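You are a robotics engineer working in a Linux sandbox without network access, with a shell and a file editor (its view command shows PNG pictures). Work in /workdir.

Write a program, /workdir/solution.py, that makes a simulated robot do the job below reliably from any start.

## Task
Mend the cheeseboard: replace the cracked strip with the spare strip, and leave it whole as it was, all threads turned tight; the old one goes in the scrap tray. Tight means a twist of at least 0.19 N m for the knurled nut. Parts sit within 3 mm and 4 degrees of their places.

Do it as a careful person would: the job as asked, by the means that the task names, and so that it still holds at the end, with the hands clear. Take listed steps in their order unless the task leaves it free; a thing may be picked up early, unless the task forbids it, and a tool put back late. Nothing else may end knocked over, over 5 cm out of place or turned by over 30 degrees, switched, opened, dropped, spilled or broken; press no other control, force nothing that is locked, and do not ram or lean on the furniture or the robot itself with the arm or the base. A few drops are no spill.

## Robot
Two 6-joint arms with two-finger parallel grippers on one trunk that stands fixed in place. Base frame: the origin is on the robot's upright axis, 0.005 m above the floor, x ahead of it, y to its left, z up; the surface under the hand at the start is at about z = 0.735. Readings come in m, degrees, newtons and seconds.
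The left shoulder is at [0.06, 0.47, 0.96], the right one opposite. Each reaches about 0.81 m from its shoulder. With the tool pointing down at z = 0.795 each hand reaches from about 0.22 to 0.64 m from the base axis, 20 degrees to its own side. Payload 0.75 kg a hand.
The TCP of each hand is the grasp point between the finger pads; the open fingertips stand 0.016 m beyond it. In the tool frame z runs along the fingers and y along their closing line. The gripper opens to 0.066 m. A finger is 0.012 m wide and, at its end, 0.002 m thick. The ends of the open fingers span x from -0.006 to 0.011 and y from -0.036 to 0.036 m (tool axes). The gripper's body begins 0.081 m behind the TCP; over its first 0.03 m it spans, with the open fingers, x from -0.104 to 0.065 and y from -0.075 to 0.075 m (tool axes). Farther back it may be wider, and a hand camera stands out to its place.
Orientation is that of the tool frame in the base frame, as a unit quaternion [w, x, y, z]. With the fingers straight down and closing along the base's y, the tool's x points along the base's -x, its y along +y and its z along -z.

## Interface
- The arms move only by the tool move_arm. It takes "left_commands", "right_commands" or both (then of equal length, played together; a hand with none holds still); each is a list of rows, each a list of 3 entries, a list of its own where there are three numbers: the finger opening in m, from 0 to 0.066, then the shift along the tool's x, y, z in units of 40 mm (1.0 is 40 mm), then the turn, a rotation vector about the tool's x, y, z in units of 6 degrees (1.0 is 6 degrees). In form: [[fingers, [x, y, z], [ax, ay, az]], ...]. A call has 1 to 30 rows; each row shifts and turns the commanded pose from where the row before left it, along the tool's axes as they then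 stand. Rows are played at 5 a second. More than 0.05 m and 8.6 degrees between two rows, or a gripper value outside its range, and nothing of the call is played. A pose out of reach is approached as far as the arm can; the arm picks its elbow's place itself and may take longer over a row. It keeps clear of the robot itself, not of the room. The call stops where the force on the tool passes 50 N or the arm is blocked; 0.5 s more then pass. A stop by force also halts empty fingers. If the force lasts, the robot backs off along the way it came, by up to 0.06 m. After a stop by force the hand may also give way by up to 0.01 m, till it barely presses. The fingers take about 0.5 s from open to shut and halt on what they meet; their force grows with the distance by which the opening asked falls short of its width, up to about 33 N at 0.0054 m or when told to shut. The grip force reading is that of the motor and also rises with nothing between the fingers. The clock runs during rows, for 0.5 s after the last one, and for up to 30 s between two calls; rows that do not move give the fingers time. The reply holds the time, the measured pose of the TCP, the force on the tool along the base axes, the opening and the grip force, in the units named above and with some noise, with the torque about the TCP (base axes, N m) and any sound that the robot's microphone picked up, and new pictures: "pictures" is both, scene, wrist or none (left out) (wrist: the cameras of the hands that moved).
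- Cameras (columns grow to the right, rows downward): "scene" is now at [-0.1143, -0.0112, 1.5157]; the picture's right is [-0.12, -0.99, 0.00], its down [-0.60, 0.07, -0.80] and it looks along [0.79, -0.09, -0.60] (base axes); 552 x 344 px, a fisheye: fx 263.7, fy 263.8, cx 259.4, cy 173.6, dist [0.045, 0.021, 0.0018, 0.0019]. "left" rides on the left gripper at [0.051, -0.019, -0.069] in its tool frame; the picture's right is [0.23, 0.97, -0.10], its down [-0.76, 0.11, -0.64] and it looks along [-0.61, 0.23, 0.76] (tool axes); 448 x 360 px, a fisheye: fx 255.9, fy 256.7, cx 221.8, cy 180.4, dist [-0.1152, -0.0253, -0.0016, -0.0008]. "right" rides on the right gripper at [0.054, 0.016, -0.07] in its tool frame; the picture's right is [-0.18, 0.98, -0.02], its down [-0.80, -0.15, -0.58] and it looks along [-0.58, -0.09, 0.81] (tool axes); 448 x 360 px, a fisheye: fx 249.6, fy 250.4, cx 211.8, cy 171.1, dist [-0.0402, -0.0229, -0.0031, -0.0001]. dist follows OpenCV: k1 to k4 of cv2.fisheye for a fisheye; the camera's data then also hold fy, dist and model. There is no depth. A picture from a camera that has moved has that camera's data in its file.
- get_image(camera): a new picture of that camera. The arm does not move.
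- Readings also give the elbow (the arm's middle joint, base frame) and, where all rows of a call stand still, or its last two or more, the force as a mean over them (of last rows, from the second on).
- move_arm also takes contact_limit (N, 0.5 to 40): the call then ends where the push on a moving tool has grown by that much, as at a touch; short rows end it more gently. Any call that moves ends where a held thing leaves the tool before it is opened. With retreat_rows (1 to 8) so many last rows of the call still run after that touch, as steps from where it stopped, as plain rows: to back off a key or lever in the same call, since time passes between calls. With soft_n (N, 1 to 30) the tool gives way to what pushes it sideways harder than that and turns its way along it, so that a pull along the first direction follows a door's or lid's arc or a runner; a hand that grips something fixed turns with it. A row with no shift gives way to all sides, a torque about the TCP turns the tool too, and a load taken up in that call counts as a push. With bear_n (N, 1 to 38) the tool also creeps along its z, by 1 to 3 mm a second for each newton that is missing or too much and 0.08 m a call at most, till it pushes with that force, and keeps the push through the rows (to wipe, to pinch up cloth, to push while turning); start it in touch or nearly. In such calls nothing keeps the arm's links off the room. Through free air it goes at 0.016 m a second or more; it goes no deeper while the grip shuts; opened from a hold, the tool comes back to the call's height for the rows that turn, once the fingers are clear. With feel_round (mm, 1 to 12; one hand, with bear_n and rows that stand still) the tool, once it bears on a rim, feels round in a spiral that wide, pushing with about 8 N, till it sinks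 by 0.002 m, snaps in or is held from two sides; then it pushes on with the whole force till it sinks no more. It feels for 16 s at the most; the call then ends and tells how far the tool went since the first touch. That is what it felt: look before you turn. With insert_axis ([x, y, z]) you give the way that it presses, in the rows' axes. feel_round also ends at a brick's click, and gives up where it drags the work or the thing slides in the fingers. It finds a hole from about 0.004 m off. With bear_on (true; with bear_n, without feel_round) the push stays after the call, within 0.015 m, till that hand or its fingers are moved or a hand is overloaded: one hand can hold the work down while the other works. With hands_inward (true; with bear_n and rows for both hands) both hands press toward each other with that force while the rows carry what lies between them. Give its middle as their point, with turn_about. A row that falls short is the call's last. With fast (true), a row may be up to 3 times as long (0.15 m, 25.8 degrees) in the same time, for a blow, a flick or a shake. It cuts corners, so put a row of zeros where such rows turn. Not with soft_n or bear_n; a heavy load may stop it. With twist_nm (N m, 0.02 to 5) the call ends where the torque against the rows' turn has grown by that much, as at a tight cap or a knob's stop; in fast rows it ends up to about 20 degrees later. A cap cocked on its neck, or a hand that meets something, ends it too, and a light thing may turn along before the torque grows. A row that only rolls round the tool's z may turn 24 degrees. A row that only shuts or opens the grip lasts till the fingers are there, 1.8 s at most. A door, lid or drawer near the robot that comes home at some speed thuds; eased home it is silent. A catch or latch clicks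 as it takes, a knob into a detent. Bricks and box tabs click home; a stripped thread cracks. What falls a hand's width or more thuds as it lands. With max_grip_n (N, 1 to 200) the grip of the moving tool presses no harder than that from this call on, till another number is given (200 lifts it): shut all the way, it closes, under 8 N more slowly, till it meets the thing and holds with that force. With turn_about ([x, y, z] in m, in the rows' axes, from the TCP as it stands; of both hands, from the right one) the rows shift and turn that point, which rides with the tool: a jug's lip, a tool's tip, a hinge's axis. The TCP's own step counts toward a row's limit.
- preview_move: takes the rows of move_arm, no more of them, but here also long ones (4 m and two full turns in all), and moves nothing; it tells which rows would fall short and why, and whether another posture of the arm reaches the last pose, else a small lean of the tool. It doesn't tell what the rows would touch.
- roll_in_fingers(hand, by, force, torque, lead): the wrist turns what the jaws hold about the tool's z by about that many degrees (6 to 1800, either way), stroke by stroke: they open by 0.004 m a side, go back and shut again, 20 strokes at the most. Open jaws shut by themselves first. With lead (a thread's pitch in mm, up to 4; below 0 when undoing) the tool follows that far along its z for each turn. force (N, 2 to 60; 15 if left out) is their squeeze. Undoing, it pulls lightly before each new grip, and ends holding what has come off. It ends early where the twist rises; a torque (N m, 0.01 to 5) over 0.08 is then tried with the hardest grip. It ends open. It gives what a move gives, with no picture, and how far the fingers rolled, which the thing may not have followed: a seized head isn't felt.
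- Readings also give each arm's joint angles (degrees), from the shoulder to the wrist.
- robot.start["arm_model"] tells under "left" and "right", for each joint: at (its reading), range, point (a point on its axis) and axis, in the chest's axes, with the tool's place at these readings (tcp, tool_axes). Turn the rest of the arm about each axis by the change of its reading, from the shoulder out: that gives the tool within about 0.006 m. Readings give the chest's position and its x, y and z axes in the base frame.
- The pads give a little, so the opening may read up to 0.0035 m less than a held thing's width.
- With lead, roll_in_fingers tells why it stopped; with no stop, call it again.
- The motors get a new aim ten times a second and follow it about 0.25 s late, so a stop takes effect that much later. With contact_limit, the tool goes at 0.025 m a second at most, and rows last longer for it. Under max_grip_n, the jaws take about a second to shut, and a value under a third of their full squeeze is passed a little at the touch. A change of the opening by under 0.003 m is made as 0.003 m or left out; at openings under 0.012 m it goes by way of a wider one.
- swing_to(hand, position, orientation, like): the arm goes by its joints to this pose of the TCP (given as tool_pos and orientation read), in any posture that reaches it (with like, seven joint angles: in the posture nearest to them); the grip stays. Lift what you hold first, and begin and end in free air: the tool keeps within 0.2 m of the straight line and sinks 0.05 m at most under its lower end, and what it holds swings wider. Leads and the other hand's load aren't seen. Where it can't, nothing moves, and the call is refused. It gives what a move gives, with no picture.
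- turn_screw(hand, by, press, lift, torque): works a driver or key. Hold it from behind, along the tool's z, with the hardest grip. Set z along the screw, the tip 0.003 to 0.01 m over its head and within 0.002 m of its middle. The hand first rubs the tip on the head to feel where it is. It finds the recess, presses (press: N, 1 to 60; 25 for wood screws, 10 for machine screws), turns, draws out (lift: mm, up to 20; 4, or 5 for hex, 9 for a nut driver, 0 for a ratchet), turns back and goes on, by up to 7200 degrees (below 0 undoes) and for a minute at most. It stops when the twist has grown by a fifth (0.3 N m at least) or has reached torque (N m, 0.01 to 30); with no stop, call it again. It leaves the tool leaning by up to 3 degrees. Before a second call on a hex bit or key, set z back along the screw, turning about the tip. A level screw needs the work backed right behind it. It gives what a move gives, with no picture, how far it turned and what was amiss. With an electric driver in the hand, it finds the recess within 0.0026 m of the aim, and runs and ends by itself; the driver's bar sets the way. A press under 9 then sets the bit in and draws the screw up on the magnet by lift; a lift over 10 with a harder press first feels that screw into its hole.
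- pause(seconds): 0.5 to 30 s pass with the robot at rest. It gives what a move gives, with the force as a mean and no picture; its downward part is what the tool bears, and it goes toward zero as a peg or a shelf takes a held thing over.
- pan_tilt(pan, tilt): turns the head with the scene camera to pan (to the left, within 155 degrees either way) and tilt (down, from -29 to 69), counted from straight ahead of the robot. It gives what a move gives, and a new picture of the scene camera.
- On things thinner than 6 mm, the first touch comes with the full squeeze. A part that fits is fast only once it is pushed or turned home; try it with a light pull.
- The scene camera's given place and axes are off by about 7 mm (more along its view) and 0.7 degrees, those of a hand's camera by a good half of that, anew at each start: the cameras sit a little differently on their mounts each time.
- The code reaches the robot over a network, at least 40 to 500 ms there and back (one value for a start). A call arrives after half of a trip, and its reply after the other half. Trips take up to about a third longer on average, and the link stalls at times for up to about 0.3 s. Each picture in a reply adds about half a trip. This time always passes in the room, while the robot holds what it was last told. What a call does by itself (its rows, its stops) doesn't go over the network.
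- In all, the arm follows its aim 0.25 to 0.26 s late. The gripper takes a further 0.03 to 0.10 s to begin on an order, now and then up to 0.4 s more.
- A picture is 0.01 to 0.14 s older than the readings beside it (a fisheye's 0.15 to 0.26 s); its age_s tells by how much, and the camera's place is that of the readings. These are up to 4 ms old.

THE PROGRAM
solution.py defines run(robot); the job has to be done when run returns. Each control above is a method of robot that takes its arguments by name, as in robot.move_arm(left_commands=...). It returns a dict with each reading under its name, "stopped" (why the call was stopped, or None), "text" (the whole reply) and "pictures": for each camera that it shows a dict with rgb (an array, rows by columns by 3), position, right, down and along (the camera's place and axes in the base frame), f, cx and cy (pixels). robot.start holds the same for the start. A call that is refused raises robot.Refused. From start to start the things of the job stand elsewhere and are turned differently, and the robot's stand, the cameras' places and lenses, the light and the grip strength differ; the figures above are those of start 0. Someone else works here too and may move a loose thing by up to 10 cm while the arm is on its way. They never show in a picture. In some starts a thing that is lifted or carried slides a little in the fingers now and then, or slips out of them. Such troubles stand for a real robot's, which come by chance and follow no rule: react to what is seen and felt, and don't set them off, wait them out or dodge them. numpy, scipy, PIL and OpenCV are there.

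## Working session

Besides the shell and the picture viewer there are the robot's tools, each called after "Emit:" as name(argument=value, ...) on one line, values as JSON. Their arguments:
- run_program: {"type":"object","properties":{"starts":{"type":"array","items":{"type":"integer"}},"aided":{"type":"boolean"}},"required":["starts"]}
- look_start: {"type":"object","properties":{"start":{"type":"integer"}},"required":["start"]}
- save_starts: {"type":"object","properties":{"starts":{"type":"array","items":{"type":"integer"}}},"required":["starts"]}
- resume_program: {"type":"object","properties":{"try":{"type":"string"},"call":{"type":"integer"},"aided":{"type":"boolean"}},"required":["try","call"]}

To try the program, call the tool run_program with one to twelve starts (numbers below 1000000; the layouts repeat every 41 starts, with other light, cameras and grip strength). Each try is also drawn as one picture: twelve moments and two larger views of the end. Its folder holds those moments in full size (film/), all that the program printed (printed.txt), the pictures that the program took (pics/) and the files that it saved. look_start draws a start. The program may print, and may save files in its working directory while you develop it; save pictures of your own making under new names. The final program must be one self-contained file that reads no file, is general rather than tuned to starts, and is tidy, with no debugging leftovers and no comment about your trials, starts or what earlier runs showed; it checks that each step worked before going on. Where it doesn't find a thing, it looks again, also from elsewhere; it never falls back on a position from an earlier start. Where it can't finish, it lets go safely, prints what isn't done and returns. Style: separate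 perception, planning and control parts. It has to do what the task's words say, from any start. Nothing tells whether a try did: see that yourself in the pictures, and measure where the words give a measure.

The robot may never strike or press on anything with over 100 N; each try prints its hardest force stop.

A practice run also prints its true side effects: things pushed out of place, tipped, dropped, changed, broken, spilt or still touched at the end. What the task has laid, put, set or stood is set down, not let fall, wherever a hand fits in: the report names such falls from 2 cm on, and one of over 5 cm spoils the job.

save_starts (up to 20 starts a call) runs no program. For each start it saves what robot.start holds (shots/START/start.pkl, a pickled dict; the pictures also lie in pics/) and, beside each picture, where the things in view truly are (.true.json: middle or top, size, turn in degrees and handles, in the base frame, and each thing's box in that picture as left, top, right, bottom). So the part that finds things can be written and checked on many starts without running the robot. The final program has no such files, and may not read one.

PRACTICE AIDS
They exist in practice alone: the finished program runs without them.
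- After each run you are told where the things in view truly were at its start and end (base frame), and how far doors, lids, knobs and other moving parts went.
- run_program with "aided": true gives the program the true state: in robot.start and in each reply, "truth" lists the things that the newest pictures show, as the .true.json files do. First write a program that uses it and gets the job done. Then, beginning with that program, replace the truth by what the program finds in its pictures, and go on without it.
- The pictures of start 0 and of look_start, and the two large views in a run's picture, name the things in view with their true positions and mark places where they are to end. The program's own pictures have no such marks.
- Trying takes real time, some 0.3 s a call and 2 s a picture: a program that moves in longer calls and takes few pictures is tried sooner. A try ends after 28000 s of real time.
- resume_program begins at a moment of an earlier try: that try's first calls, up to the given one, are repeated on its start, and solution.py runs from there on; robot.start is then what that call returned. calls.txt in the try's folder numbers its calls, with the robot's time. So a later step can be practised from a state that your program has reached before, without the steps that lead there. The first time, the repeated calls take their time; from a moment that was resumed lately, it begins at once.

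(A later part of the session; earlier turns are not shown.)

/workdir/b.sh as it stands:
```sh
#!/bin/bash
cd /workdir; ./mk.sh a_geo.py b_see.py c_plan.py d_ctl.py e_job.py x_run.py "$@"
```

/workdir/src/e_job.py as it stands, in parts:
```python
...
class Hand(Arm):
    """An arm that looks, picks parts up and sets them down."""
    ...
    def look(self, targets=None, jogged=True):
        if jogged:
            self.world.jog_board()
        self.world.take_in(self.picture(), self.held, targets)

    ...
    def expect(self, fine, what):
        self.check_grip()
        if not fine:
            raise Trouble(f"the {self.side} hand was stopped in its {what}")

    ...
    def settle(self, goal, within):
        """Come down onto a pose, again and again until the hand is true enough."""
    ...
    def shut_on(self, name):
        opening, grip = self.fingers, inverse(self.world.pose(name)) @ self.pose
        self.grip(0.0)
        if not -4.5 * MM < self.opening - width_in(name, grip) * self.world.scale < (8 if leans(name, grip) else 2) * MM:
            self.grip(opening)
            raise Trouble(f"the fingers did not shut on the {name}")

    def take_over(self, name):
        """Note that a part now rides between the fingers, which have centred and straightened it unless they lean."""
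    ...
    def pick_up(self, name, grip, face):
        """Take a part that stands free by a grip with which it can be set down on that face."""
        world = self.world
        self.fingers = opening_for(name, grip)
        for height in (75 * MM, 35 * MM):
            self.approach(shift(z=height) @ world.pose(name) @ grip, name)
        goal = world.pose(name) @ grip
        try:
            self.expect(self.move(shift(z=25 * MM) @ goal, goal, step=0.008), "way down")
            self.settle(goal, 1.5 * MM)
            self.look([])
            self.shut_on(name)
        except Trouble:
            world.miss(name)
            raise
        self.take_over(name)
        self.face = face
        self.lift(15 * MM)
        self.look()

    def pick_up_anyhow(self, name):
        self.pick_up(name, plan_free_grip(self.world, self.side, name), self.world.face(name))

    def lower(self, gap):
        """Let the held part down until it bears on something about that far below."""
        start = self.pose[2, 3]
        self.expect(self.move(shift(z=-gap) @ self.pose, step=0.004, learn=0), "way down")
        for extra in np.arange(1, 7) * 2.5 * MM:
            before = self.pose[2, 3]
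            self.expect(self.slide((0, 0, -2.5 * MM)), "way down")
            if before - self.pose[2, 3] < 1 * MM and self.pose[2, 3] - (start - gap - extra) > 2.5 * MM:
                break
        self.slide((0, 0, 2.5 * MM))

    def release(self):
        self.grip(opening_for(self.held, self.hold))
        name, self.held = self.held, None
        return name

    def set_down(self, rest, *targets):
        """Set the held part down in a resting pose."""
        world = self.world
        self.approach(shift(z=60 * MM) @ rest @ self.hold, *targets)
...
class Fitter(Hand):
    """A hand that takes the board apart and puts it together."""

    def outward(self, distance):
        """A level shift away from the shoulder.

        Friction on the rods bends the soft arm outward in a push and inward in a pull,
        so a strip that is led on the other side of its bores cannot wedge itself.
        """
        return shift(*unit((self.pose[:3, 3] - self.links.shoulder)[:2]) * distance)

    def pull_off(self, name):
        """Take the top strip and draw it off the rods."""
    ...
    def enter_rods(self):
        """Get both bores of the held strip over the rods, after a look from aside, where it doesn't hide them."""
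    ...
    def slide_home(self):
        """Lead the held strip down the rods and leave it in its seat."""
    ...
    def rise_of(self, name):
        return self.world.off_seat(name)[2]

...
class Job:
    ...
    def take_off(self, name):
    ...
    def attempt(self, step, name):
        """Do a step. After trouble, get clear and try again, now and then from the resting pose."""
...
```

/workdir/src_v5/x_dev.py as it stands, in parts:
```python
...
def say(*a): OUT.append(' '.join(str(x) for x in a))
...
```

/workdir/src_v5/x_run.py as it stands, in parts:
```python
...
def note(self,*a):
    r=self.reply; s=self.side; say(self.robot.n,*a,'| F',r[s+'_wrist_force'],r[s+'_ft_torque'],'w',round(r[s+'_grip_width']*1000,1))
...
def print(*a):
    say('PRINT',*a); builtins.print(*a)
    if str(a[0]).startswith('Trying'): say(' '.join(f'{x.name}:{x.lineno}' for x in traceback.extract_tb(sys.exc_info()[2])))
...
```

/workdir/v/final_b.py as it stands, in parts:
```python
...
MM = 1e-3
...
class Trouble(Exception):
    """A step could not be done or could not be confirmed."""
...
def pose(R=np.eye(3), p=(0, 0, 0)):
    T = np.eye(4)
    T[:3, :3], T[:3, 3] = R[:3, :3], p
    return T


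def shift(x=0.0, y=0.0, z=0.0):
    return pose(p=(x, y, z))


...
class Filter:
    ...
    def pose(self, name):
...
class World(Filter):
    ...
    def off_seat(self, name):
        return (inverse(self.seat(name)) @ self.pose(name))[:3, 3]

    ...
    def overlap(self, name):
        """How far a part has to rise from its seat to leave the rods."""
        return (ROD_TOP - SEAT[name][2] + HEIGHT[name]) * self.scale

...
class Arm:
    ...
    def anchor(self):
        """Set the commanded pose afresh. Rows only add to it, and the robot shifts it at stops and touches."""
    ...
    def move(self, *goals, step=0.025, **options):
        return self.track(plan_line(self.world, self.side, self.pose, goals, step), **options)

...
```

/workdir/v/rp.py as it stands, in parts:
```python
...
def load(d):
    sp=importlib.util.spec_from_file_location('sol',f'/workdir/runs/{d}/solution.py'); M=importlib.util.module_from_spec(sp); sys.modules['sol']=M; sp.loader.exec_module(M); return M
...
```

```bash
cd /workdir && sed -n 925,1010p src/b_see.py
```

```text
        return True

    def drift(self):
        """Allow for the small shifts that any loose thing may have made since the last picture."""
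        self.loosen("scale", [0.0005])
        self.loosen("bench", [0.1 * MM])
        for name, thing in self.things.items():
            if thing.parent == "bench":
                self.loosen(name, spread(0.3, 0, 0, 0.07))
            elif thing.parent in self.links:
                self.loosen(name, self.SLIDE)

    def jog_board(self):
        """Allow for the board's play in the cradle."""
        self.fade("board", 0.87, self.PLAY)

    def likeliest(self, picture, held):
        """The estimate after a picture, with a larger slide of the held part if that explains it better."""
        plain = self.fork()
        if held and self.is_on_rods(held, 0):
            plain.loosen("board", self.LEAN)
        slid = plain.fork()
        plain.observe(picture)
        if held is None:
            return plain
        slid.loosen(held, 5 * self.SLIDE)
        slid.observe(picture, [held])
        slid.observe(picture)
        return slid if slid.support(picture, held) > plain.support(picture, held) + 0.05 else plain

    def rise_under_pull(self, picture, name):
        """How far a held nut is above its seat, in a picture in which the board may hang from it."""
        trial = self.fork()
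        trial.loosen("board", spread(0.7, 4, 1.3, 0.3))
        trial.admit(picture)
        trial.observe(picture)
        return trial.off_seat(name)[2]

    def is_borne_out(self, picture, name, needed):
        """Whether a picture shows a thing in its place or, as is then noted, just beside it."""
        if not self.support(picture, name, 45) < needed:
            return True
        trial = self.fork()
        trial.lay(name, *self.place(name), spread(4, 2, 0.5, 1.5) if name in HEIGHT else spread(4, 0, 0, 1.5))
        trial.observe(picture, trial.group(name))
        if trial.support(picture, name) > max(self.SURE, self.support(picture, name) + 0.1):
            self.adopt(trial)
            return True
        return name in self.trusted

    def take_in(self, picture, held, targets=None):
        """Take in a hand's picture.

        Given a list of targets, make sure that these are in their places and nothing near by is plainly gone.
        """
        self.admit(picture)
        self.drift()
        trial, hand = self.likeliest(picture, held), self.pose(picture.camera)[:3, 3]
        near = [name for name in self.known if targets is not None and self.things[name].parent == "bench"
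                and (name in targets or self.distance(name, hand) < 0.16)]
        gone = [name for name in near if not trial.is_borne_out(picture, name, self.SURE if name in targets else self.POOR)]
        for name in gone:
            self.miss(name)
        if gone:
            raise Trouble(f"the {gone[0]} is not seen in its place")
        self.adopt(trial)
        self.fade("board", 1.0 * (self.LEAN == 0), 0)
```

```bash
cd /workdir && python - <<'E'
import cv2, numpy as np, json, glob
ims=[]
for f in ['046_start179/pics/243','046_start179/pics/247','047_start179/pics/247','047_start179/pics/251']:
    im=cv2.imread(f'runs/{f}_left.png'); im=cv2.resize(im,None,fx=2,fy=2,interpolation=cv2.INTER_CUBIC)
    j=json.load(open(f'runs/{f}_left.json')); print(f,j['position'],j['along'])
    cv2.putText(im,f,(10,30),0,0.8,(0,255,255),2); ims.append(im)
cv2.imwrite('v/m.png',np.vstack([np.hstack(ims[i:i+2]) for i in range(0,4,2)]))
E
sed -n 204,216p runs/046_start179/calls.txt; ls runs/046_start179/pics | grep png | sed -n 38,44p
```

```text
046_start179/pics/243 [0.4237, 0.107, 0.9791] [-0.205, 0.3538, -0.9125]
046_start179/pics/247 [0.4225, 0.1074, 1.0645] [-0.2247, 0.379, -0.8977]
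047_start179/pics/247 [0.4238, 0.1071, 0.9799] [-0.2066, 0.3523, -0.9128]
047_start179/pics/251 [0.4229, 0.1064, 1.0749] [-0.2148, 0.3623, -0.907]
204 489.5 s move_arm
205 492.8 s move_arm
206 493.7 s move_arm
207 496.2 s move_arm
208 497.2 s move_arm
209 501.9 s move_arm
210 502.8 s move_arm
211 504.6 s swing_to
212 510.2 s move_arm
213 511.1 s move_arm
214 512.0 s swing_to
215 513.3 s move_arm
216 514.2 s move_arm
230_left.png
238_left.png
241_left.png
243_left.png
247_left.png
259_left.png
267_left.png
```

View /workdir/v/m.png

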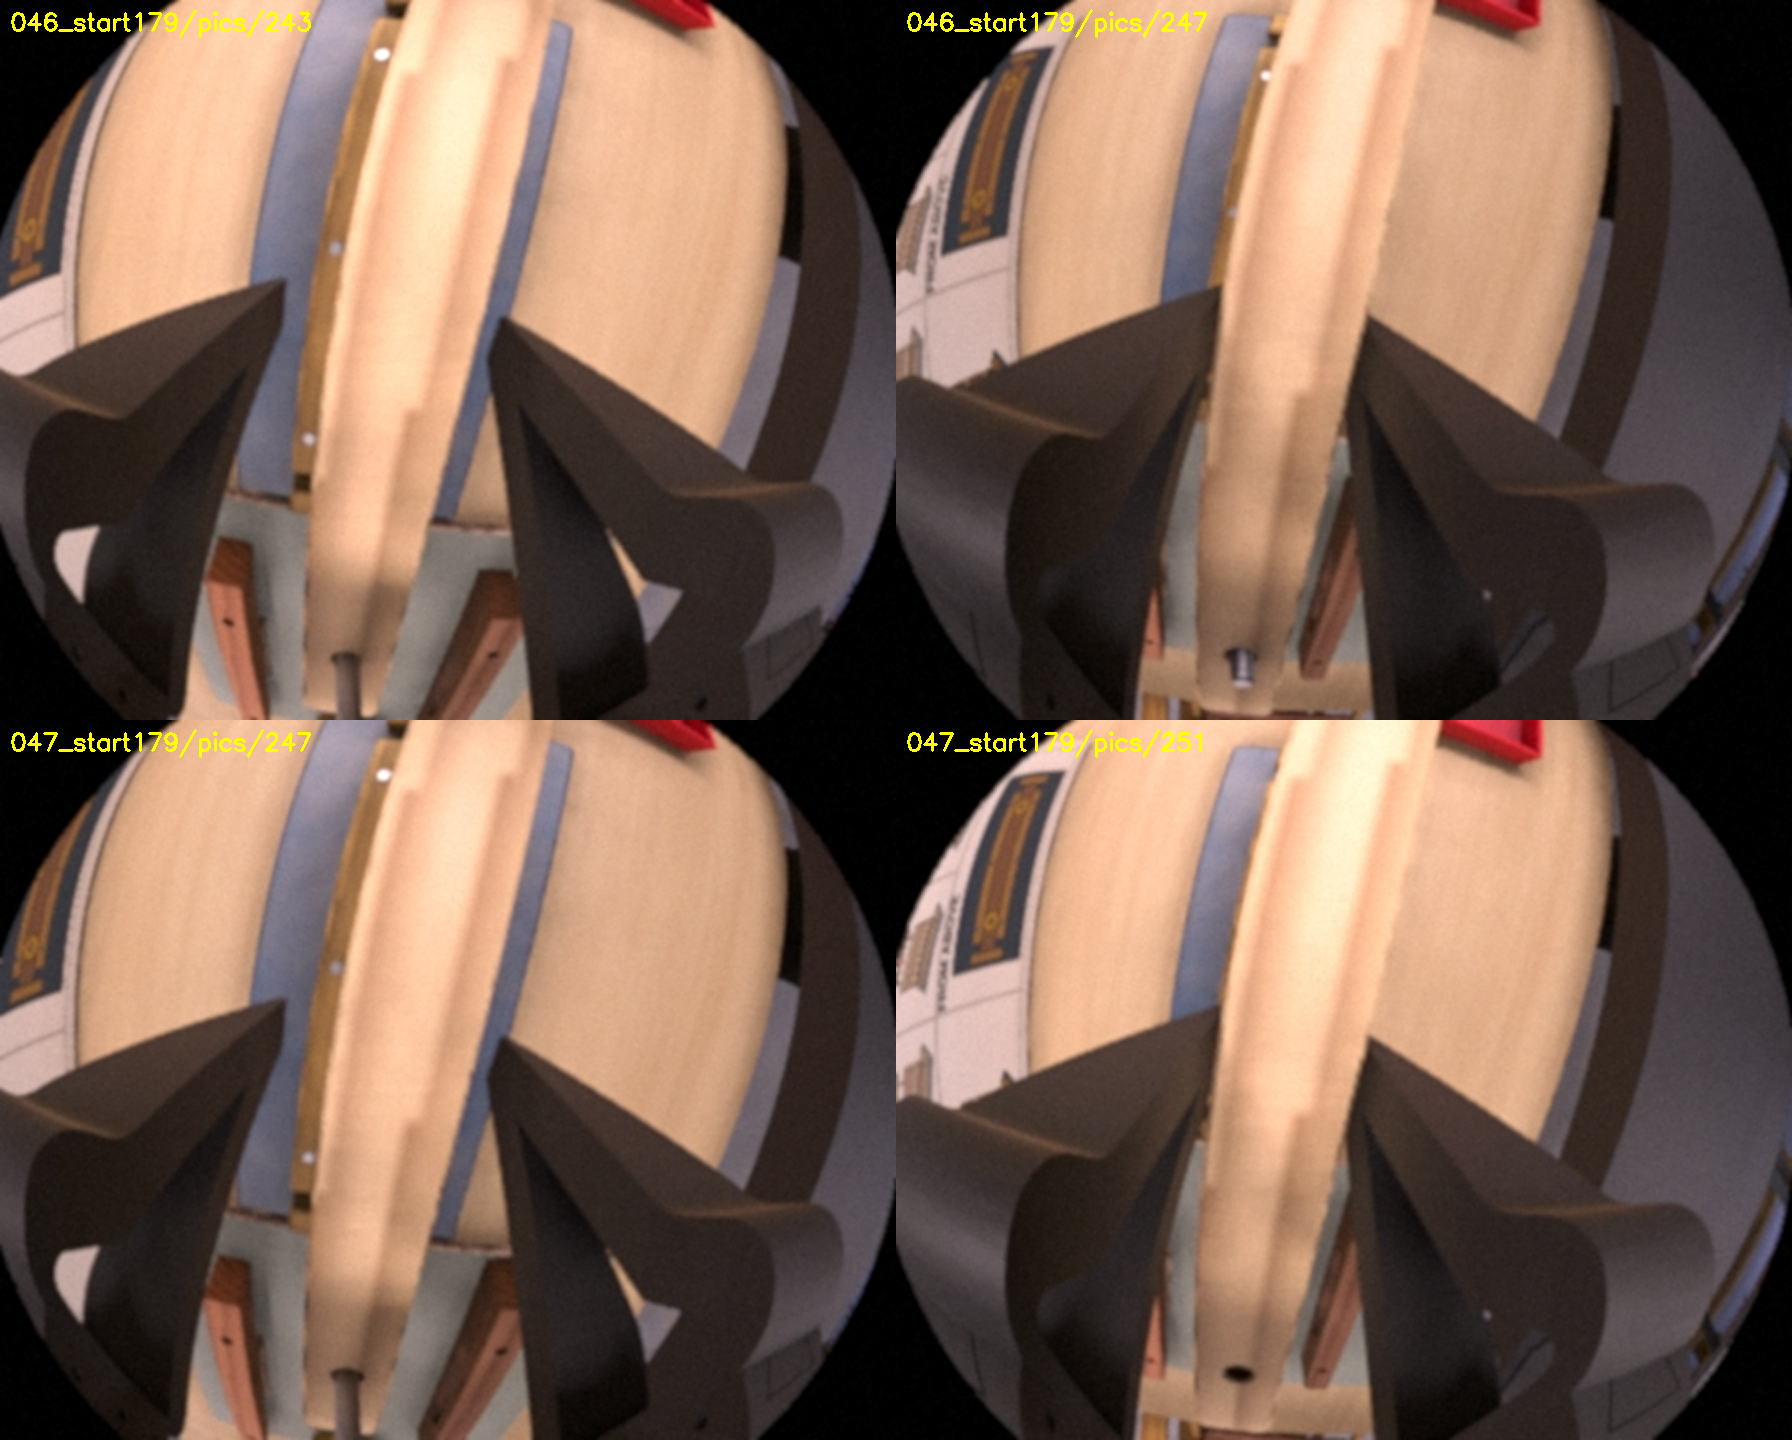

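```bash
cd /workdir && cp -r src src_v6 && python - <<'E'
import sys
sys.path.insert(0,'/workdir/v'); from ed import sub
sub('e_job.py','''        self.look()
        goal = world.pose(name) @ grip
        self.settle(goal, 1 * MM)
        self.shut_on(name)
        self.take_over(name)
        self.expect(self.move(shift(z=free) @ self.outward(0.5 * MM) @ goal, step=0.005, learn=0), "lift")
        self.look()
''','''        self.look()
        goal = world.pose(name) @ grip
        self.settle(goal, 1 * MM)
        self.shut_on(name)
        self.take_over(name)
        self.draw_up(goal)

    def draw_up(self, seated):
        """Lead the held strip off the rods, in stages so short that a jam cannot lift the board out of its cradle."""
        name, outward = self.held, list(self.OUTWARD)
        while (rise := self.rise_of(name)) < self.world.overlap(name) + 8 * MM:
            goal = shift(z=self.pose[2, 3] - seated[2, 3] + 15 * MM) @ self.outward(outward[0] * MM) @ seated
            self.expect(self.move(goal, step=0.005, learn=0), "lift")
            self.note("up", name, outward[0], self.world.off_seat(name) / MM, "lag", (goal - self.pose)[:3, 3] / MM)
            if self.rise_of(name) < rise + 8 * MM:
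                del outward[0]
                self.lower(8 * MM)
                self.anchor()
                self.look()
            if not outward:
                self.slide_home()
                raise Trouble(f"the {name} jams on the rods")
        self.look()
''')
sub('e_job.py','''    """A hand that takes the board apart and puts it together."""
''','''    """A hand that takes the board apart and puts it together."""

    OUTWARD = 0.5, 1.5, 3, -0.5, 4.5
''')
E
cat > src/x_jam.py <<'E'
_n0=Hand.note
def _n1(self,*a):
    _n0(self,*a)
Hand.note=_n1
def experiment(J,i):
    if i in (3,4,5):
        name=('handle','maple','cracked')[i-3]
        for first in {3:(-3,),4:(-1.5,-3.5),5:(-1.5,-3.5)}[i]:
            say('EXP',name,first)
            Fitter.OUTWARD=(first,0.5,1.5,3,-0.5,4.5)
            def cycle(name):
                J.take_off(name); J.left.enter_rods(); J.left.slide_home()
            J.attempt(cycle,name)
        Fitter.OUTWARD=(0.5,1.5,3,-0.5,4.5)
        say('EXP',name,'normal')
        if i==5:
            J.attempt(J.take_off,name)
            return True
E
./b.sh x_jam.py
```

```text
(no output)
```

Emit:
run_program(starts=[179,41,45,61,76,50,63,80], aided=true)

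```text
start 179: the program ran to its end; ended at 1018 s after 525 calls; force stops 0; side effects: striped cracked is still touched; picture: runs/048_start179/film.png
truly, at the start (base frame, m): rod strip middle [0.411, 0.137, 0.854], turned -94.0 degrees; padauk board strip middle [0.411, 0.137, 0.793], turned -94.0 degrees; maple board strip middle [0.411, 0.137, 0.814], turned -94.0 degrees; spare strip middle [0.497, 0.426, 0.77], turned -94.0 degrees; maple board strip middle [0.411, 0.137, 0.883], turned -94.0 degrees; handle strip middle [0.411, 0.137, 0.92], turned -94.0 degrees; knurled nut middle [0.417, 0.215, 0.951], turned -94.0 degrees; knurled nut middle [0.405, 0.058, 0.951], turned -94.0 degrees; cracked strip middle [0.411, 0.137, 0.849], turned -94.0 degrees; scrap tray top [0.312, -0.188, 0.743], turned -94.0 degrees; scrap tray middle [0.312, -0.188, 0.76], turned -94.0 degrees; board cradle middle [0.411, 0.137, 0.757], turned -94.0 degrees; repair parts board middle [0.402, 0.433, 0.747], turned -94.0 degrees
truly, at the end (base frame, m): rod strip middle [0.411, 0.137, 0.854], turned -94.0 degrees; padauk board strip middle [0.41, 0.137, 0.793], turned -94.0 degrees; maple board strip middle [0.411, 0.138, 0.814], turned -94.0 degrees; spare strip middle [0.497, 0.426, 0.77], turned -94.0 degrees; maple board strip middle [0.395, 0.405, 0.762], turned -94.0 degrees; handle strip middle [0.328, 0.388, 0.772], turned -94.0 degrees; knurled nut middle [0.435, 0.552, 0.756], turned 11.0 degrees; knurled nut middle [0.382, 0.555, 0.756], turned 57.0 degrees; cracked strip middle [0.411, 0.136, 0.99], turned -94.0 degrees; scrap tray top [0.312, -0.188, 0.743], turned -94.0 degrees; board cradle middle [0.411, 0.137, 0.757], turned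 -94.0 degrees; leaflet middle [0.691, 0.172, 0.872], turned -92.0 degrees; scrap tray middle [0.312, -0.188, 0.76], turned -94.0 degrees; repair parts board middle [0.402, 0.433, 0.747], turned -94.0 degrees
Trying again, as the cradle is not seen in its place.
Trying again, as the cradle is not seen in its place.
end 525

start 41: the program ran to its end; ended at 1100 s after 571 calls; force stops 0; side effects: striped cracked is still touched; picture: runs/048_start41/film.png
truly, at the start (base frame, m): rod strip middle [0.503, 0.077, 0.838], turned -89.0 degrees; padauk board strip middle [0.503, 0.077, 0.783], turned -89.0 degrees; maple board strip middle [0.503, 0.077, 0.802], turned -89.0 degrees; spare strip middle [0.554, 0.373, 0.763], turned -89.0 degrees; maple board strip middle [0.503, 0.077, 0.864], turned -89.0 degrees; handle strip middle [0.503, 0.077, 0.897], turned -89.0 degrees; knurled nut middle [0.502, 0.148, 0.925], turned -89.0 degrees; knurled nut middle [0.504, 0.006, 0.925], turned -89.0 degrees; cracked strip middle [0.503, 0.077, 0.833], turned -89.0 degrees; scrap tray top [0.37, -0.196, 0.739], turned -96.0 degrees; scrap tray middle [0.37, -0.196, 0.754], turned -96.0 degrees; board cradle middle [0.503, 0.077, 0.751], turned -89.0 degrees; repair parts board middle [0.469, 0.372, 0.742], turned -89.0 degrees
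truly, at the end (base frame, m): rod strip middle [0.503, 0.078, 0.838], turned -89.0 degrees; padauk board strip middle [0.503, 0.078, 0.783], turned -89.0 degrees; maple board strip middle [0.503, 0.078, 0.802], turned -89.0 degrees; spare strip middle [0.554, 0.373, 0.763], turned -89.0 degrees; maple board strip middle [0.358, 0.325, 0.756], turned -89.0 degrees; handle strip middle [0.424, 0.327, 0.764], turned -89.0 degrees; knurled nut middle [0.492, 0.478, 0.751], turned 45.0 degrees; cracked strip middle [0.464, 0.047, 0.964], turned -89.0 degrees; scrap tray top [0.37, -0.196, 0.739], turned -96.0 degrees; board cradle middle [0.503, 0.077, 0.751], turned -89.0 degrees; leaflet middle [0.725, -0.001, 0.868], turned -78.0 degrees; scrap tray middle [0.37, -0.196, 0.754], turned -96.0 degrees; repair parts board middle [0.47, 0.372, 0.742], turned -89.0 degrees
Trying again, as the maple slipped out.
Trying again, as the left arm cannot follow a path.
Trying again, as the left arm cannot follow a path.
Trying again, as the left arm cannot follow a path.
Trying again, as the left arm cannot follow a path.
Trying again, as the left arm cannot follow a path.
Trying again, as the left arm cannot follow a path.
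Trying again, as the left arm cannot follow a path.
Trying again, as the left arm cannot follow a path.
Trying again, as the left arm cannot follow a path.
step 5 <run_path>.Trouble: the left arm cannot follow a path

start 45: the program ran to its end; ended at 1812 s after 1101 calls; force stops 0; side effects: striped cracked is still touched; picture: runs/048_start45/film.png
truly, at the start (base frame, m): rod strip middle [0.416, 0.019, 0.848], turned -90.0 degrees; padauk board strip middle [0.416, 0.019, 0.788], turned -90.0 degrees; maple board strip middle [0.416, 0.019, 0.809], turned -90.0 degrees; spare strip middle [0.479, 0.314, 0.766], turned -90.0 degrees; maple board strip middle [0.416, 0.019, 0.877], turned -90.0 degrees; handle strip middle [0.416, 0.019, 0.913], turned -90.0 degrees; knurled nut middle [0.416, 0.096, 0.944], turned -90.0 degrees; knurled nut middle [0.416, -0.059, 0.944], turned -90.0 degrees; cracked strip middle [0.416, 0.019, 0.843], turned -90.0 degrees; scrap tray top [0.379, -0.298, 0.74], turned -91.0 degrees; board cradle middle [0.416, 0.019, 0.753], turned -90.0 degrees; scrap tray middle [0.379, -0.298, 0.756], turned -91.0 degrees; repair parts board middle [0.386, 0.314, 0.743], turned -90.0 degrees
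truly, at the end (base frame, m): rod strip middle [0.416, 0.019, 0.848], turned -90.0 degrees; padauk board strip middle [0.416, 0.019, 0.788], turned -90.0 degrees; maple board strip middle [0.416, 0.018, 0.809], turned -90.0 degrees; spare strip middle [0.479, 0.314, 0.766], turned -90.0 degrees; maple board strip middle [0.387, 0.286, 0.758], turned -90.0 degrees; handle strip middle [0.316, 0.265, 0.768], turned -90.0 degrees; knurled nut middle [0.413, 0.432, 0.753], turned -18.0 degrees; knurled nut middle [0.354, 0.432, 0.753], turned -165.0 degrees; cracked strip middle [0.417, 0.018, 0.981], turned -90.0 degrees; scrap tray top [0.379, -0.298, 0.74], turned -91.0 degrees; board cradle middle [0.416, 0.019, 0.753], turned -90.0 degrees; leaflet middle [0.678, -0.075, 0.868], turned -93.0 degrees; scrap tray middle [0.379, -0.298, 0.756], turned -91.0 degrees; repair parts board middle [0.386, 0.314, 0.743], turned -90.0 degrees
Trying again, as the near nut slipped out.
Trying again, as the cracked jams on the rods.
Trying again, as the cracked jams on the rods.
Trying again, as the cracked jams on the rods.
Trying again, as the cracked jams on the rods.
Trying again, as the cracked jams on the rods.
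Trying again, as the cracked jams on the rods.
end 1101

start 61: the program ran to its end; ended at 1093 s after 604 calls; force stops 0; side effects: striped cracked is still touched; picture: runs/048_start61/film.png
truly, at the start (base frame, m): rod strip middle [0.442, 0.036, 0.841], turned -88.0 degrees; padauk board strip middle [0.442, 0.036, 0.785], turned -88.0 degrees; maple board strip middle [0.442, 0.036, 0.804], turned -88.0 degrees; spare strip middle [0.487, 0.333, 0.764], turned -88.0 degrees; maple board strip middle [0.442, 0.036, 0.868], turned -88.0 degrees; handle strip middle [0.442, 0.036, 0.902], turned -88.0 degrees; knurled nut middle [0.439, 0.108, 0.93], turned -88.0 degrees; knurled nut middle [0.445, -0.037, 0.93], turned -88.0 degrees; cracked strip middle [0.442, 0.036, 0.836], turned -88.0 degrees; scrap tray top [0.451, -0.255, 0.74], turned -82.0 degrees; board cradle middle [0.442, 0.036, 0.752], turned -88.0 degrees; scrap tray middle [0.451, -0.255, 0.755], turned -82.0 degrees; repair parts board middle [0.4, 0.329, 0.743], turned -88.0 degrees
truly, at the end (base frame, m): rod strip middle [0.442, 0.035, 0.841], turned -88.0 degrees; padauk board strip middle [0.442, 0.036, 0.785], turned -88.0 degrees; maple board strip middle [0.443, 0.035, 0.804], turned -88.0 degrees; spare strip middle [0.487, 0.333, 0.764], turned -88.0 degrees; maple board strip middle [0.407, 0.284, 0.757], turned -88.0 degrees; handle strip middle [0.342, 0.281, 0.766], turned -88.0 degrees; cracked strip middle [0.442, 0.034, 0.966], turned -88.0 degrees; scrap tray top [0.451, -0.255, 0.74], turned -82.0 degrees; board cradle middle [0.442, 0.036, 0.752], turned -88.0 degrees; leaflet middle [0.716, -0.046, 0.868], turned -102.0 degrees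; scrap tray middle [0.451, -0.255, 0.755], turned -82.0 degrees; repair parts board middle [0.4, 0.329, 0.743], turned -88.0 degrees
end 604

start 76: the program ran to its end; ended at 1069 s after 525 calls; force stops 0; side effects: striped cracked is still touched; picture: runs/048_start76/film.png
truly, at the start (base frame, m): rod strip middle [0.344, 0.127, 0.851], turned -88.0 degrees; padauk board strip middle [0.344, 0.127, 0.789], turned -88.0 degrees; maple board strip middle [0.344, 0.127, 0.81], turned -88.0 degrees; spare strip middle [0.4, 0.424, 0.765], turned -88.0 degrees; maple board strip middle [0.344, 0.127, 0.88], turned -88.0 degrees; handle strip middle [0.344, 0.127, 0.918], turned -88.0 degrees; knurled nut middle [0.341, 0.207, 0.949], turned -88.0 degrees; knurled nut middle [0.346, 0.047, 0.949], turned -88.0 degrees; cracked strip middle [0.344, 0.127, 0.845], turned -88.0 degrees; scrap tray top [0.392, -0.185, 0.738], turned -69.0 degrees; board cradle middle [0.344, 0.127, 0.752], turned -88.0 degrees; leaflet middle [0.602, 0.22, 0.867], turned -96.0 degrees; repair parts board middle [0.304, 0.421, 0.742], turned -88.0 degrees; scrap tray middle [0.392, -0.185, 0.755], turned -69.0 degrees
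truly, at the end (base frame, m): rod strip middle [0.344, 0.128, 0.851], turned -88.0 degrees; padauk board strip middle [0.344, 0.128, 0.789], turned -88.0 degrees; maple board strip middle [0.344, 0.128, 0.81], turned -88.0 degrees; spare strip middle [0.401, 0.424, 0.765], turned -88.0 degrees; maple board strip middle [0.336, 0.392, 0.758], turned -88.0 degrees; handle strip middle [0.276, 0.391, 0.767], turned -88.0 degrees; knurled nut middle [0.329, 0.541, 0.752], turned -11.0 degrees; knurled nut middle [0.283, 0.543, 0.752], turned -73.0 degrees; cracked strip middle [0.343, 0.127, 0.983], turned -88.0 degrees; scrap tray top [0.392, -0.185, 0.738], turned -69.0 degrees; board cradle middle [0.344, 0.127, 0.752], turned -88.0 degrees; leaflet middle [0.602, 0.22, 0.867], turned -96.0 degrees; repair parts board middle [0.305, 0.421, 0.742], turned -88.0 degrees; scrap tray middle [0.392, -0.185, 0.755], turned -69.0 degrees
end 525

start 50: the program ran to its end; ended at 921 s after 494 calls; force stops 0; side effects: striped cracked is still touched; picture: runs/048_start50/film.png
truly, at the start (base frame, m): rod strip middle [0.372, 0.09, 0.854], turned -88.0 degrees; padauk board strip middle [0.372, 0.09, 0.795], turned -88.0 degrees; maple board strip middle [0.372, 0.09, 0.815], turned -88.0 degrees; spare strip middle [0.425, 0.387, 0.772], turned -88.0 degrees; maple board strip middle [0.372, 0.09, 0.882], turned -88.0 degrees; handle strip middle [0.372, 0.09, 0.918], turned -88.0 degrees; knurled nut middle [0.37, 0.166, 0.948], turned -88.0 degrees; knurled nut middle [0.375, 0.014, 0.948], turned -88.0 degrees; cracked strip middle [0.372, 0.09, 0.849], turned -88.0 degrees; scrap tray top [0.35, -0.23, 0.747], turned -89.0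 degrees; board cradle middle [0.372, 0.09, 0.76], turned -88.0 degrees; scrap tray middle [0.35, -0.23, 0.763], turned -89.0 degrees; repair parts board middle [0.299, 0.395, 0.751], turned -81.0 degrees; leaflet middle [0.582, 0.011, 0.876], turned -81.0 degrees
truly, at the end (base frame, m): rod strip middle [0.372, 0.09, 0.854], turned -88.0 degrees; padauk board strip middle [0.372, 0.091, 0.795], turned -88.0 degrees; maple board strip middle [0.373, 0.09, 0.815], turned -88.0 degrees; spare strip middle [0.425, 0.386, 0.772], turned -88.0 degrees; maple board strip middle [0.353, 0.425, 0.765], turned -81.0 degrees; handle strip middle [0.288, 0.345, 0.774], turned -82.0 degrees; knurled nut middle [0.309, 0.514, 0.76], turned 30.0 degrees; cracked strip middle [0.373, 0.089, 0.991], turned -89.0 degrees; scrap tray top [0.35, -0.23, 0.747], turned -89.0 degrees; board cradle middle [0.372, 0.09, 0.76], turned -88.0 degrees; leaflet middle [0.582, 0.011, 0.876], turned -81.0 degrees; scrap tray middle [0.35, -0.23, 0.763], turned -89.0 degrees; repair parts board middle [0.299, 0.395, 0.751], turned -82.0 degrees
end 494

start 63: the program ran to its end; ended at 1011 s after 526 calls; force stops 0; side effects: striped cracked is still touched; picture: runs/048_start63/film.png
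truly, at the start (base frame, m): rod strip middle [0.368, 0.077, 0.851], turned -95.0 degrees; padauk board strip middle [0.368, 0.077, 0.794], turned -95.0 degrees; maple board strip middle [0.368, 0.077, 0.813], turned -95.0 degrees; spare strip middle [0.45, 0.366, 0.773], turned -95.0 degrees; maple board strip middle [0.368, 0.077, 0.877], turned -95.0 degrees; handle strip middle [0.368, 0.077, 0.911], turned -95.0 degrees; knurled nut middle [0.374, 0.149, 0.94], turned -95.0 degrees; knurled nut middle [0.362, 0.004, 0.94], turned -95.0 degrees; cracked strip middle [0.368, 0.077, 0.845], turned -95.0 degrees; scrap tray top [0.338, -0.224, 0.748], turned -85.0 degrees; board cradle middle [0.368, 0.077, 0.761], turned -95.0 degrees; repair parts board middle [0.363, 0.373, 0.752], turned -95.0 degrees; scrap tray middle [0.338, -0.224, 0.764], turned -85.0 degrees; leaflet middle [0.623, -0.018, 0.877], turned -83.0 degrees
truly, at the end (base frame, m): rod strip middle [0.368, 0.077, 0.851], turned -95.0 degrees; padauk board strip middle [0.368, 0.078, 0.794], turned -95.0 degrees; maple board strip middle [0.368, 0.077, 0.813], turned -95.0 degrees; spare strip middle [0.451, 0.366, 0.773], turned -95.0 degrees; maple board strip middle [0.366, 0.327, 0.766], turned -95.0 degrees; handle strip middle [0.299, 0.332, 0.775], turned -95.0 degrees; knurled nut middle [0.399, 0.481, 0.761], turned 39.0 degrees; knurled nut middle [0.342, 0.486, 0.761], turned -95.0 degrees; cracked strip middle [0.367, 0.075, 0.983], turned -94.0 degrees; scrap tray top [0.338, -0.224, 0.748], turned -85.0 degrees; board cradle middle [0.368, 0.077, 0.761], turned -95.0 degrees; leaflet middle [0.623, -0.018, 0.877], turned -83.0 degrees; scrap tray middle [0.338, -0.224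, 0.764], turned -85.0 degrees; repair parts board middle [0.364, 0.373, 0.752], turned -95.0 degrees
end 526

start 80: the program ran to its end; ended at 848 s after 437 calls; force stops 0; side effects: striped cracked is still touched; picture: runs/048_start80/film.png
truly, at the start (base frame, m): rod strip middle [0.373, 0.111, 0.84], turned -90.0 degrees; padauk board strip middle [0.373, 0.111, 0.784], turned -90.0 degrees; maple board strip middle [0.373, 0.111, 0.804], turned -90.0 degrees; spare strip middle [0.427, 0.406, 0.764], turned -90.0 degrees; maple board strip middle [0.373, 0.111, 0.866], turned -90.0 degrees; handle strip middle [0.373, 0.111, 0.9], turned -90.0 degrees; knurled nut middle [0.373, 0.183, 0.928], turned -90.0 degrees; knurled nut middle [0.373, 0.04, 0.928], turned -90.0 degrees; cracked strip middle [0.373, 0.111, 0.835], turned -90.0 degrees; scrap tray top [0.452, -0.162, 0.74], turned -133.0 degrees; board cradle middle [0.373, 0.111, 0.752], turned -90.0 degrees; scrap tray middle [0.452, -0.162, 0.755], turned -133.0 degrees
truly, at the end (base frame, m): rod strip middle [0.373, 0.111, 0.84], turned -90.0 degrees; padauk board strip middle [0.373, 0.11, 0.785], turned -90.0 degrees; maple board strip middle [0.373, 0.11, 0.804], turned -90.0 degrees; spare strip middle [0.428, 0.406, 0.764], turned -90.0 degrees; maple board strip middle [0.358, 0.359, 0.757], turned -90.0 degrees; handle strip middle [0.287, 0.36, 0.765], turned -90.0 degrees; knurled nut middle [0.366, 0.516, 0.752], turned 93.0 degrees; cracked strip middle [0.373, 0.108, 0.96], turned -90.0 degrees; scrap tray top [0.452, -0.162, 0.74], turned -133.0 degrees; board cradle middle [0.373, 0.111, 0.752], turned -90.0 degrees; leaflet middle [0.638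, 0.218, 0.869], turned -93.0 degrees; scrap tray middle [0.452, -0.162, 0.755], turned -133.0 degrees; repair parts board middle [0.342, 0.406, 0.743], turned -90.0 degrees
end 437
```

```bash
cd /workdir && cat > v/ups.py <<'E'
import sys,re,glob
for d in sys.argv[1:]:
    print('##',d); line=''
    for l in open(f'runs/{d}/out.txt'):
        if l.startswith('EXP'):
            if line: print(line)
            line=l.strip()[4:]+': '
        m=re.match(r'(\d+) up (\w+) (\S+) \[(.*?)\] lag \[(.*?)\] \| F \[(.*?)\]',l)
        if m:
            off=[float(x) for x in m[4].split()]; lag=[float(x) for x in m[5].split()]; F=[float(x) for x in m[6].split(',')]
            line+=f'{lag[2]:.0f}'+(f'(o{float(m[3]):g}@{off[2]:.0f})' if lag[2]>7 else '')+' '
        if l.startswith('PRINT Try'): line+='[T] '
    print(line)
E
python v/ups.py 048_start{179,41,45,61,76,50,63,80} | cut -c1-420
```

```text
## 048_start179
handle -3: [T] 4 5 5 4 4 4 
handle normal: 3 5 5 4 5 2 4 
maple -1.50: 4 4 3 4 5 4 4 4 5 
maple -3.50: 5 5 5 6 5 5 5 5 5 2 
maple normal: 4 4 4 3 3 3 3 3 
cracked -1.50: 4 5 4 5 5 5 5 6 4 5 5 5 5 4 
cracked -3.50: 5 10(o-3.5@14) 5 5 5 5 5 6 5 7 5 4 4 5 5 5 
cracked normal: [T] 6 6 5 5 5 5 6 6 6 6 6 6 6 5 5 
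## 048_start41
handle -3: 9(o-3@7) 5 3 1 3 3 
handle normal: 3 5 3 1 0 
maple -1.50: 1 2 2 3 2 2 2 
maple -3.50: 4 6 5 4 1 5 2 2 
maple normal: 3 2 3 [T] 3 1 1 3 -6 2 
cracked -1.50: 4 4 4 4 2 2 4 3 2 2 2 [T] [T] [T] [T] [T] [T] [T] [T] [T] 
## 048_start45
[T] 
handle -3: 7 6 0 2 2 1 
handle normal: 5 2 4 3 2 2 
maple -1.50: 8(o-1.5@7) 7 8(o0.5@15) 7(o1.5@8) 4 6 7 5 6 1 2 4 2 
maple -3.50: 9(o-3.5@6) 5 6 3 6 7 7(o0.5@56) 5 6 2 4 4 4 
maple normal: 5 5 6 4 5 4 0 3 3 
cracked -1.50: 9(o-1.5@5) 7(o0.5@6) 8(o1.5@5) 7(o3@6) 7 8(o-0.5@15) 3 7 [T] 8(o-1.5@7) 3 5 5 5 5 7 6 3 3 2 3 4 4 
cracked -3.50: 7 10(o-3.5@14) 4 8(o0.5@16) 7 7(o1.5@14) 8(o1.5@22) 7(o3@6) 5 7(o-0.5@16) 4 9(o4.5@16) [T] 8(o-3.5@7) 3 7 7(o1.5@6) 7(o3@6) 7(o-0.5@6) 6 5 9(o4.5@24) [T] 10(o-3.5@5) 3 8(o0.5@17) 8(o1.5@5) 7(o3@6) 7 8(o-0.5@13) 7 10(o4.5@12) [T] 12(o-3.5@3) 7(o0.5@7) 7(o1.5@8) 9(o3@5) 7 7(o-0.5@15) 3 10(o4.5@15) [T] 4 10(o-3.5@16) 4 6 7 7 7(o0.5@53) 6 6 9(o1.5@54) 7 4 6 6 4 5 3 3 4 2 
cracked normal: 7 6 8(o0.5@23) 7(o1.5@6) 9(o3@4) 8(o-0.5@6) 5 8(o4.5@16) [T] 5 5 5 5 6 5 3 3 -2 2 3 3 
## 048_start61
handle -3: 4 4 2 2 -0 
handle normal: 2 1 -2 2 1 
maple -1.50: 5 3 3 4 4 2 3 2 
maple -3.50: 2 3 3 3 2 -1 2 
maple normal: 2 0 2 2 1 1 3 
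cracked -1.50: 8(o-1.5@7) 4 4 4 4 3 4 4 4 1 5 3 
cracked -3.50: 7(o-3.5@8) 2 3 4 3 3 4 1 3 3 3 2 
cracked normal: 4 2 4 3 4 3 3 3 3 3 3 
## 048_start76
handle -3: 4 4 4 3 3 4 
handle normal: 5 4 4 4 4 4 2 
maple -1.50: 4 3 5 5 5 6 6 5 5 5 
maple -3.50: 3 4 3 4 3 3 3 4 3 
maple normal: 3 3 3 4 3 2 3 3 
cracked -1.50: 4 3 4 4 4 4 4 4 4 3 3 3 4 
cracked -3.50: 4 3 3 4 3 4 5 4 5 4 4 4 5 
cracked normal: 4 3 3 3 5 3 5 5 5 5 5 5 5 
## 048_start50
handle -3: 2 3 3 2 1 
handle normal: 2 3 3 1 1 
maple -1.50: 3 2 1 3 2 2 1 
maple -3.50: 2 3 2 3 3 3 3 2 
maple normal: 2 3 3 2 2 2 2 
cracked -1.50: 2 2 1 2 1 3 2 2 3 3 1 
cracked -3.50: 1 2 2 1 1 3 1 2 2 1 
cracked normal: 2 2 2 3 2 2 2 2 2 3 1 
## 048_start63
handle -3: 4 6 4 5 4 2 
handle normal: 6 6 5 4 4 4 
maple -1.50: 4 4 5 4 3 3 2 3 
maple -3.50: 5 4 4 4 6 5 5 3 5 
maple normal: 5 6 5 4 4 5 5 3 5 
cracked -1.50: 4 5 4 5 4 5 6 4 5 4 7 5 5 
cracked -3.50: 4 6 4 3 5 5 5 5 5 4 5 4 3 
cracked normal: 4 4 4 3 5 3 3 5 3 3 4 2 
## 048_start80
handle -3: 1 2 2 2 2 
handle normal: 2 1 1 2 1 
maple -1.50: 1 1 1 1 1 1 1 
maple -3.50: 2 1 2 2 1 2 1 
maple normal: 1 1 1 2 1 2 2 
cracked -1.50: 2 2 2 3 3 3 3 3 3 3 3 
cracked -3.50: 1 1 2 2 2 1 2 3 2 2 
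cracked normal: 3 3 3 2 2 2 3 2 2 2 
```

```bash
cd /workdir && grep -n -B7 -A3 -m1 "cannot follow" runs/048_start41/out.txt | cut -c1-230; grep -A1 "cannot follow" runs/048_start41/out.txt | grep attempt | sort | uniq -c | cut -c1-200; echo; grep -n -B3 -A4 "cradle is not seen" runs/048_start179/out.txt | cut -c1-200; grep -n -A26 "^def plan_line" src/c_plan.py; grep -n -A16 "^def raised" src/c_plan.py; grep -n -A24 "^def fitting_grips" src/c_plan.py; sed -n 194,240p src/b_see.py
```

```text
208-514 up cracked -1.50 [ -1.19  -2.03 105.88] lag [0.93 0.64 2.45] | F [-11.9, 9.5, -5.7] [-0.08, -0.17, 0.06] w 20.10
209-515 up cracked -1.50 [ -1.32  -2.07 118.43] lag [0.99 0.51 2.46] | F [-13.3, 9.5, -5.2] [-0.13, -0.14, 0.04] w 20.10
210-516 up cracked -1.50 [ -2.55  -1.88 131.89] lag [ 0.81 -0.72  1.53] | F [-11.7, 8.5, -5.1] [-0.05, -0.22, 0.06] w 20.10
211-517 t 1024 lookl 0.5s  tray:0.82 cradle:0.80 cracke:0.84 handle:0.65 | hold [  4.58   0.07 -12.78   0.09 -10.96   0.1 ]
212-      truth cracked d[-0.  1. -1.] tilt1 yaw-89.0
213-520 t 1028 lookl 0.5s ('cradle',) tray:0.80 cradle:0.64 cracke:0.82 maple:0.62 near n:0.31 | hold [  4.77   0.06 -12.83   0.01 -10.77   0.13]
214-      truth cracked d[-1.  0. -1.] tilt0 yaw-89.0
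215:PRINT Trying again, as the left arm cannot follow a path.
216-attempt:2188 cycle:2328 enter_rods:1814 move:1595 plan_line:1293
217-525 t 1034 lookl 0.6s ('cradle',) tray:0.81 cradle:0.67 cracke:0.82 maple:0.63 near n:0.41 | hold [  4.97   0.04 -12.8   -0.03 -10.79   0.12]
218-      truth cracked d[-0.  1. -1.] tilt0 yaw-90.0
      9 attempt:2188 cycle:2328 enter_rods:1814 move:1595 plan_line:1293

39-=== step 3 set_aside handle call 182 t 456.70
40-EXP handle -3
41-185 t 465 lookl 0.6s ('cradle',) tray:0.66 spare:0.54 mat:0.34 near n:0.47 far nu:0.26 
42:PRINT Trying again, as the cradle is not seen in its place.
43-attempt:2188 cycle:2328 take_off:2075 pull_off:1771 approach:1659 look:1632 g:2285 take_in:2255 take_in:1124
44-   find left cradle True moved [ 0.  0. -0.] yaw -94 face 0 support 0.54 scale 1.051
45-193 t 478 lookl 0.2s ('cradle',) tray:0.70 cradle:0.52 spare:0.58 mat:0.42 near n:0.40 far nu:0.25 
46-195 t 483 lookl 0.2s  tray:0.69 cradle:0.48 spare:0.57 mat:0.42 far nu:0.27 
--
287-490 t 950 lookl 0.2s  tray:0.71 cradle:0.48 spare:0.56 mat:0.39 maple:0.67 handle:0.59 near n:0.36 far nu:0.20 
288-EXP cracked normal
289-493 t 953 lookl 0.7s ('cradle',) tray:0.72 spare:0.60 mat:0.33 maple:0.67 handle:0.60 near n:0.41 far nu:0.23 
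290:PRINT Trying again, as the cradle is not seen in its place.
291-attempt:2188 take_off:2075 pull_off:1771 approach:1659 look:1632 g:2285 take_in:2255 take_in:1124
292-   find left cradle False moved [0. 0. 0.] yaw -95 face 0  scale 1.048
293-   find left cradle True moved [1. 0. 0.] yaw -94 face 0 support 0.61 scale 1.048
294-504 t 983 lookl 0.3s ('cradle',) tray:0.72 cradle:0.48 spare:0.58 mat:0.40 maple:0.66 handle:0.60 near n:0.39 far nu:0.20 
151:def plan_line(world, side, start, goals, step=0.025):
152-    """Joint readings along straight lines through the goals, easing in at the end."""
153-    links, path = world.links[side], [world.joints_for(side, start)]
154-    for goal in goals:
155-        first, last = path[-1], world.joints_for(side, goal)
156-        distance, angle = apart(start, goal)[0], np.abs(last - first).max()
157-        count = int(max(distance / step, angle / (8 * DEG))) + 1
158-        shares = list(np.arange(1, count + 1) / count)
159-        if goal is goals[-1] and (distance / count > 5 * MM or angle / count > 3 * DEG):
160-            shares[-1:] = [1 - 0.45 / count, 1 - 0.15 / count, 1]
161-        for share in shares:
162-            T = world.tool_at(side, first + share * (last - first))
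163-            T[:3, 3] = start[:3, 3] + share * (goal[:3, 3] - start[:3, 3])
164-            path.append(world.joints_for(side, T))
165-        start = goal
166-    leeway = links.leeway(np.array(path))
167-    if np.any(leeway < np.minimum(0, leeway[0] - DEG)) or np.abs(np.diff(path, axis=0)).max() > 45 * DEG:
168-        raise Trouble(f"the {side} arm cannot follow a path")
169-    return path[1:]
170-
171-
172-def routes_between(world, side, up, over, held):
173-    """Ways across from one pose to another. A nut is best carried in front of the board, not along its top."""
174-    board = world.pose("board")
175-    ends = apply(inverse(board), [up[:3, 3], over[:3, 3]])[:, 0]
176-    corners = np.clip(ends, -LENGTH / 2, LENGTH / 2)
177-    if held in NUTS and np.ptp(corners) > LENGTH / 2:
56:def raised(world, side, tool, height):
57-    """A pose that much higher, drawn in toward the shoulder as far as elbow and wrist demand."""
58-    inward = unit((world.links[side].shoulder - tool[:3, 3])[:2])
59-    for distance in np.linspace(0, height, 20):
60-        goal = shift(*inward * distance, height) @ tool
61-        q = world.joints_for(side, goal)
62-        if q[2] > 10 * DEG and q[4] < 123 * DEG:
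63-            break
64-    return goal
65-
66-
67-def fitting_grips(world, name):
68-    """The most upright grips with which the left hand can take a part along the rods, its body between them."""
69-    if name in NUTS:
70-        tilt = Strokes(world, name).tilt
71-        return [grip_pose(azimuth * DEG, tilt, DEPTH[name]) for azimuth in range(0, 360, 15)]
72-    for ease, steepest in ((1.0, 16), (0.3, 28)):
67:def fitting_grips(world, name):
68-    """The most upright grips with which the left hand can take a part along the rods, its body between them."""
69-    if name in NUTS:
70-        tilt = Strokes(world, name).tilt
71-        return [grip_pose(azimuth * DEG, tilt, DEPTH[name]) for azimuth in range(0, 360, 15)]
72-    for ease, steepest in ((1.0, 16), (0.3, 28)):
73-        for tilt in range(12, steepest + 1, 2):
74-            grip = shift(x=2 * (tilt - 10) * MM) @ grip_pose(0, tilt * DEG, DEPTH[name])
75-            if reaches(world, "left", world.seat(name) @ grip, world.overlap(name) + 20 * MM, ease):
76-                return [grip]
77-    raise Trouble(f"the seat of the {name} is out of reach")
78-
79-
80-class Strokes:
81-    """How the left hand turns a nut: its tilt, and the azimuths between which it can sweep."""
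82-
83-    def __init__(self, world, name):
84-        self.world, self.name, plans = world, name, []
85-        for tilt in np.arange(0, -49, -8) * DEG:
86-            first, before = None, None
87-            for azimuth in np.arange(-360, 361, 6) * DEG:
88-                tool = world.seat(name) @ grip_pose(azimuth, tilt, DEPTH[name])
89-                q = world.joints_for("left", tool)
90-                if not reaches(world, "left", tool, 25 * MM):
91-                    first = None
# ======================================================================================

def sample(image, uv):
    """Values of an image at an array of pixel places."""
    grid = uv.reshape(len(uv), -1, 2).astype(np.float32)
    return cv2.remap(image, grid, None, cv2.INTER_LINEAR).reshape(uv.shape[:-1] + image.shape[2:])


def doubled(normal):
    """Pixel directions with their angle doubled, so that opposite ones are alike."""
    return np.c_[normal[:, 0] ** 2 - normal[:, 1] ** 2, 2 * normal[:, 0] * normal[:, 1]]


def balanced(normal):
    """Weighted edge directions, in which the few short edges of a long thing count for more."""
    wanted = doubled(normal)
    weight = 1 / (np.maximum(wanted @ wanted.T, 0).mean(1) + 0.15)
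    return wanted * (weight / weight.sum())[:, None]


class Picture:
    """One fisheye picture with its lens data."""

    def __init__(self, camera, data):
        self.camera, self.rgb = camera, data["rgb"]
        self.focal = np.array([data["f"], data["fy"]])
        self.centre = np.array([data["cx"], data["cy"]])
        self.dist = np.array(data["dist"])
        axes = np.array([data["right"], data["down"], data["along"]]).T
        self.stated = pose(Rotation.from_matrix(axes).as_matrix(), data["position"])
        gain = 200 / max(np.percentile(self.rgb.max(2), 85), 40)
        self.smooth = cv2.GaussianBlur(self.rgb.astype(np.float32) * np.float32(gain), (0, 0), 0.7)
        lit = (cv2.blur(self.rgb.max(2), (15, 15)) > 10).astype(np.float32)
        self.usable = cv2.erode(lit, np.ones((21, 21)))
        self.usable[:4] = self.usable[-4:] = self.usable[:, :4] = self.usable[:, -4:] = 0

    def project(self, points):
        """Pixel places of points given in the camera's frame."""
        radius = np.hypot(points[..., 0], points[..., 1]) + 1e-12
        angle = np.arctan2(radius, points[..., 2])
        bend = np.polyval([*self.dist[::-1], 1], np.minimum(angle, 1.15) ** 2)
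        return points[..., :2] * (angle * bend / radius)[..., None] * self.focal + self.centre

    def shows(self, uv):
        return sample(self.usable, uv) > 0.99

    def rays(self):
```

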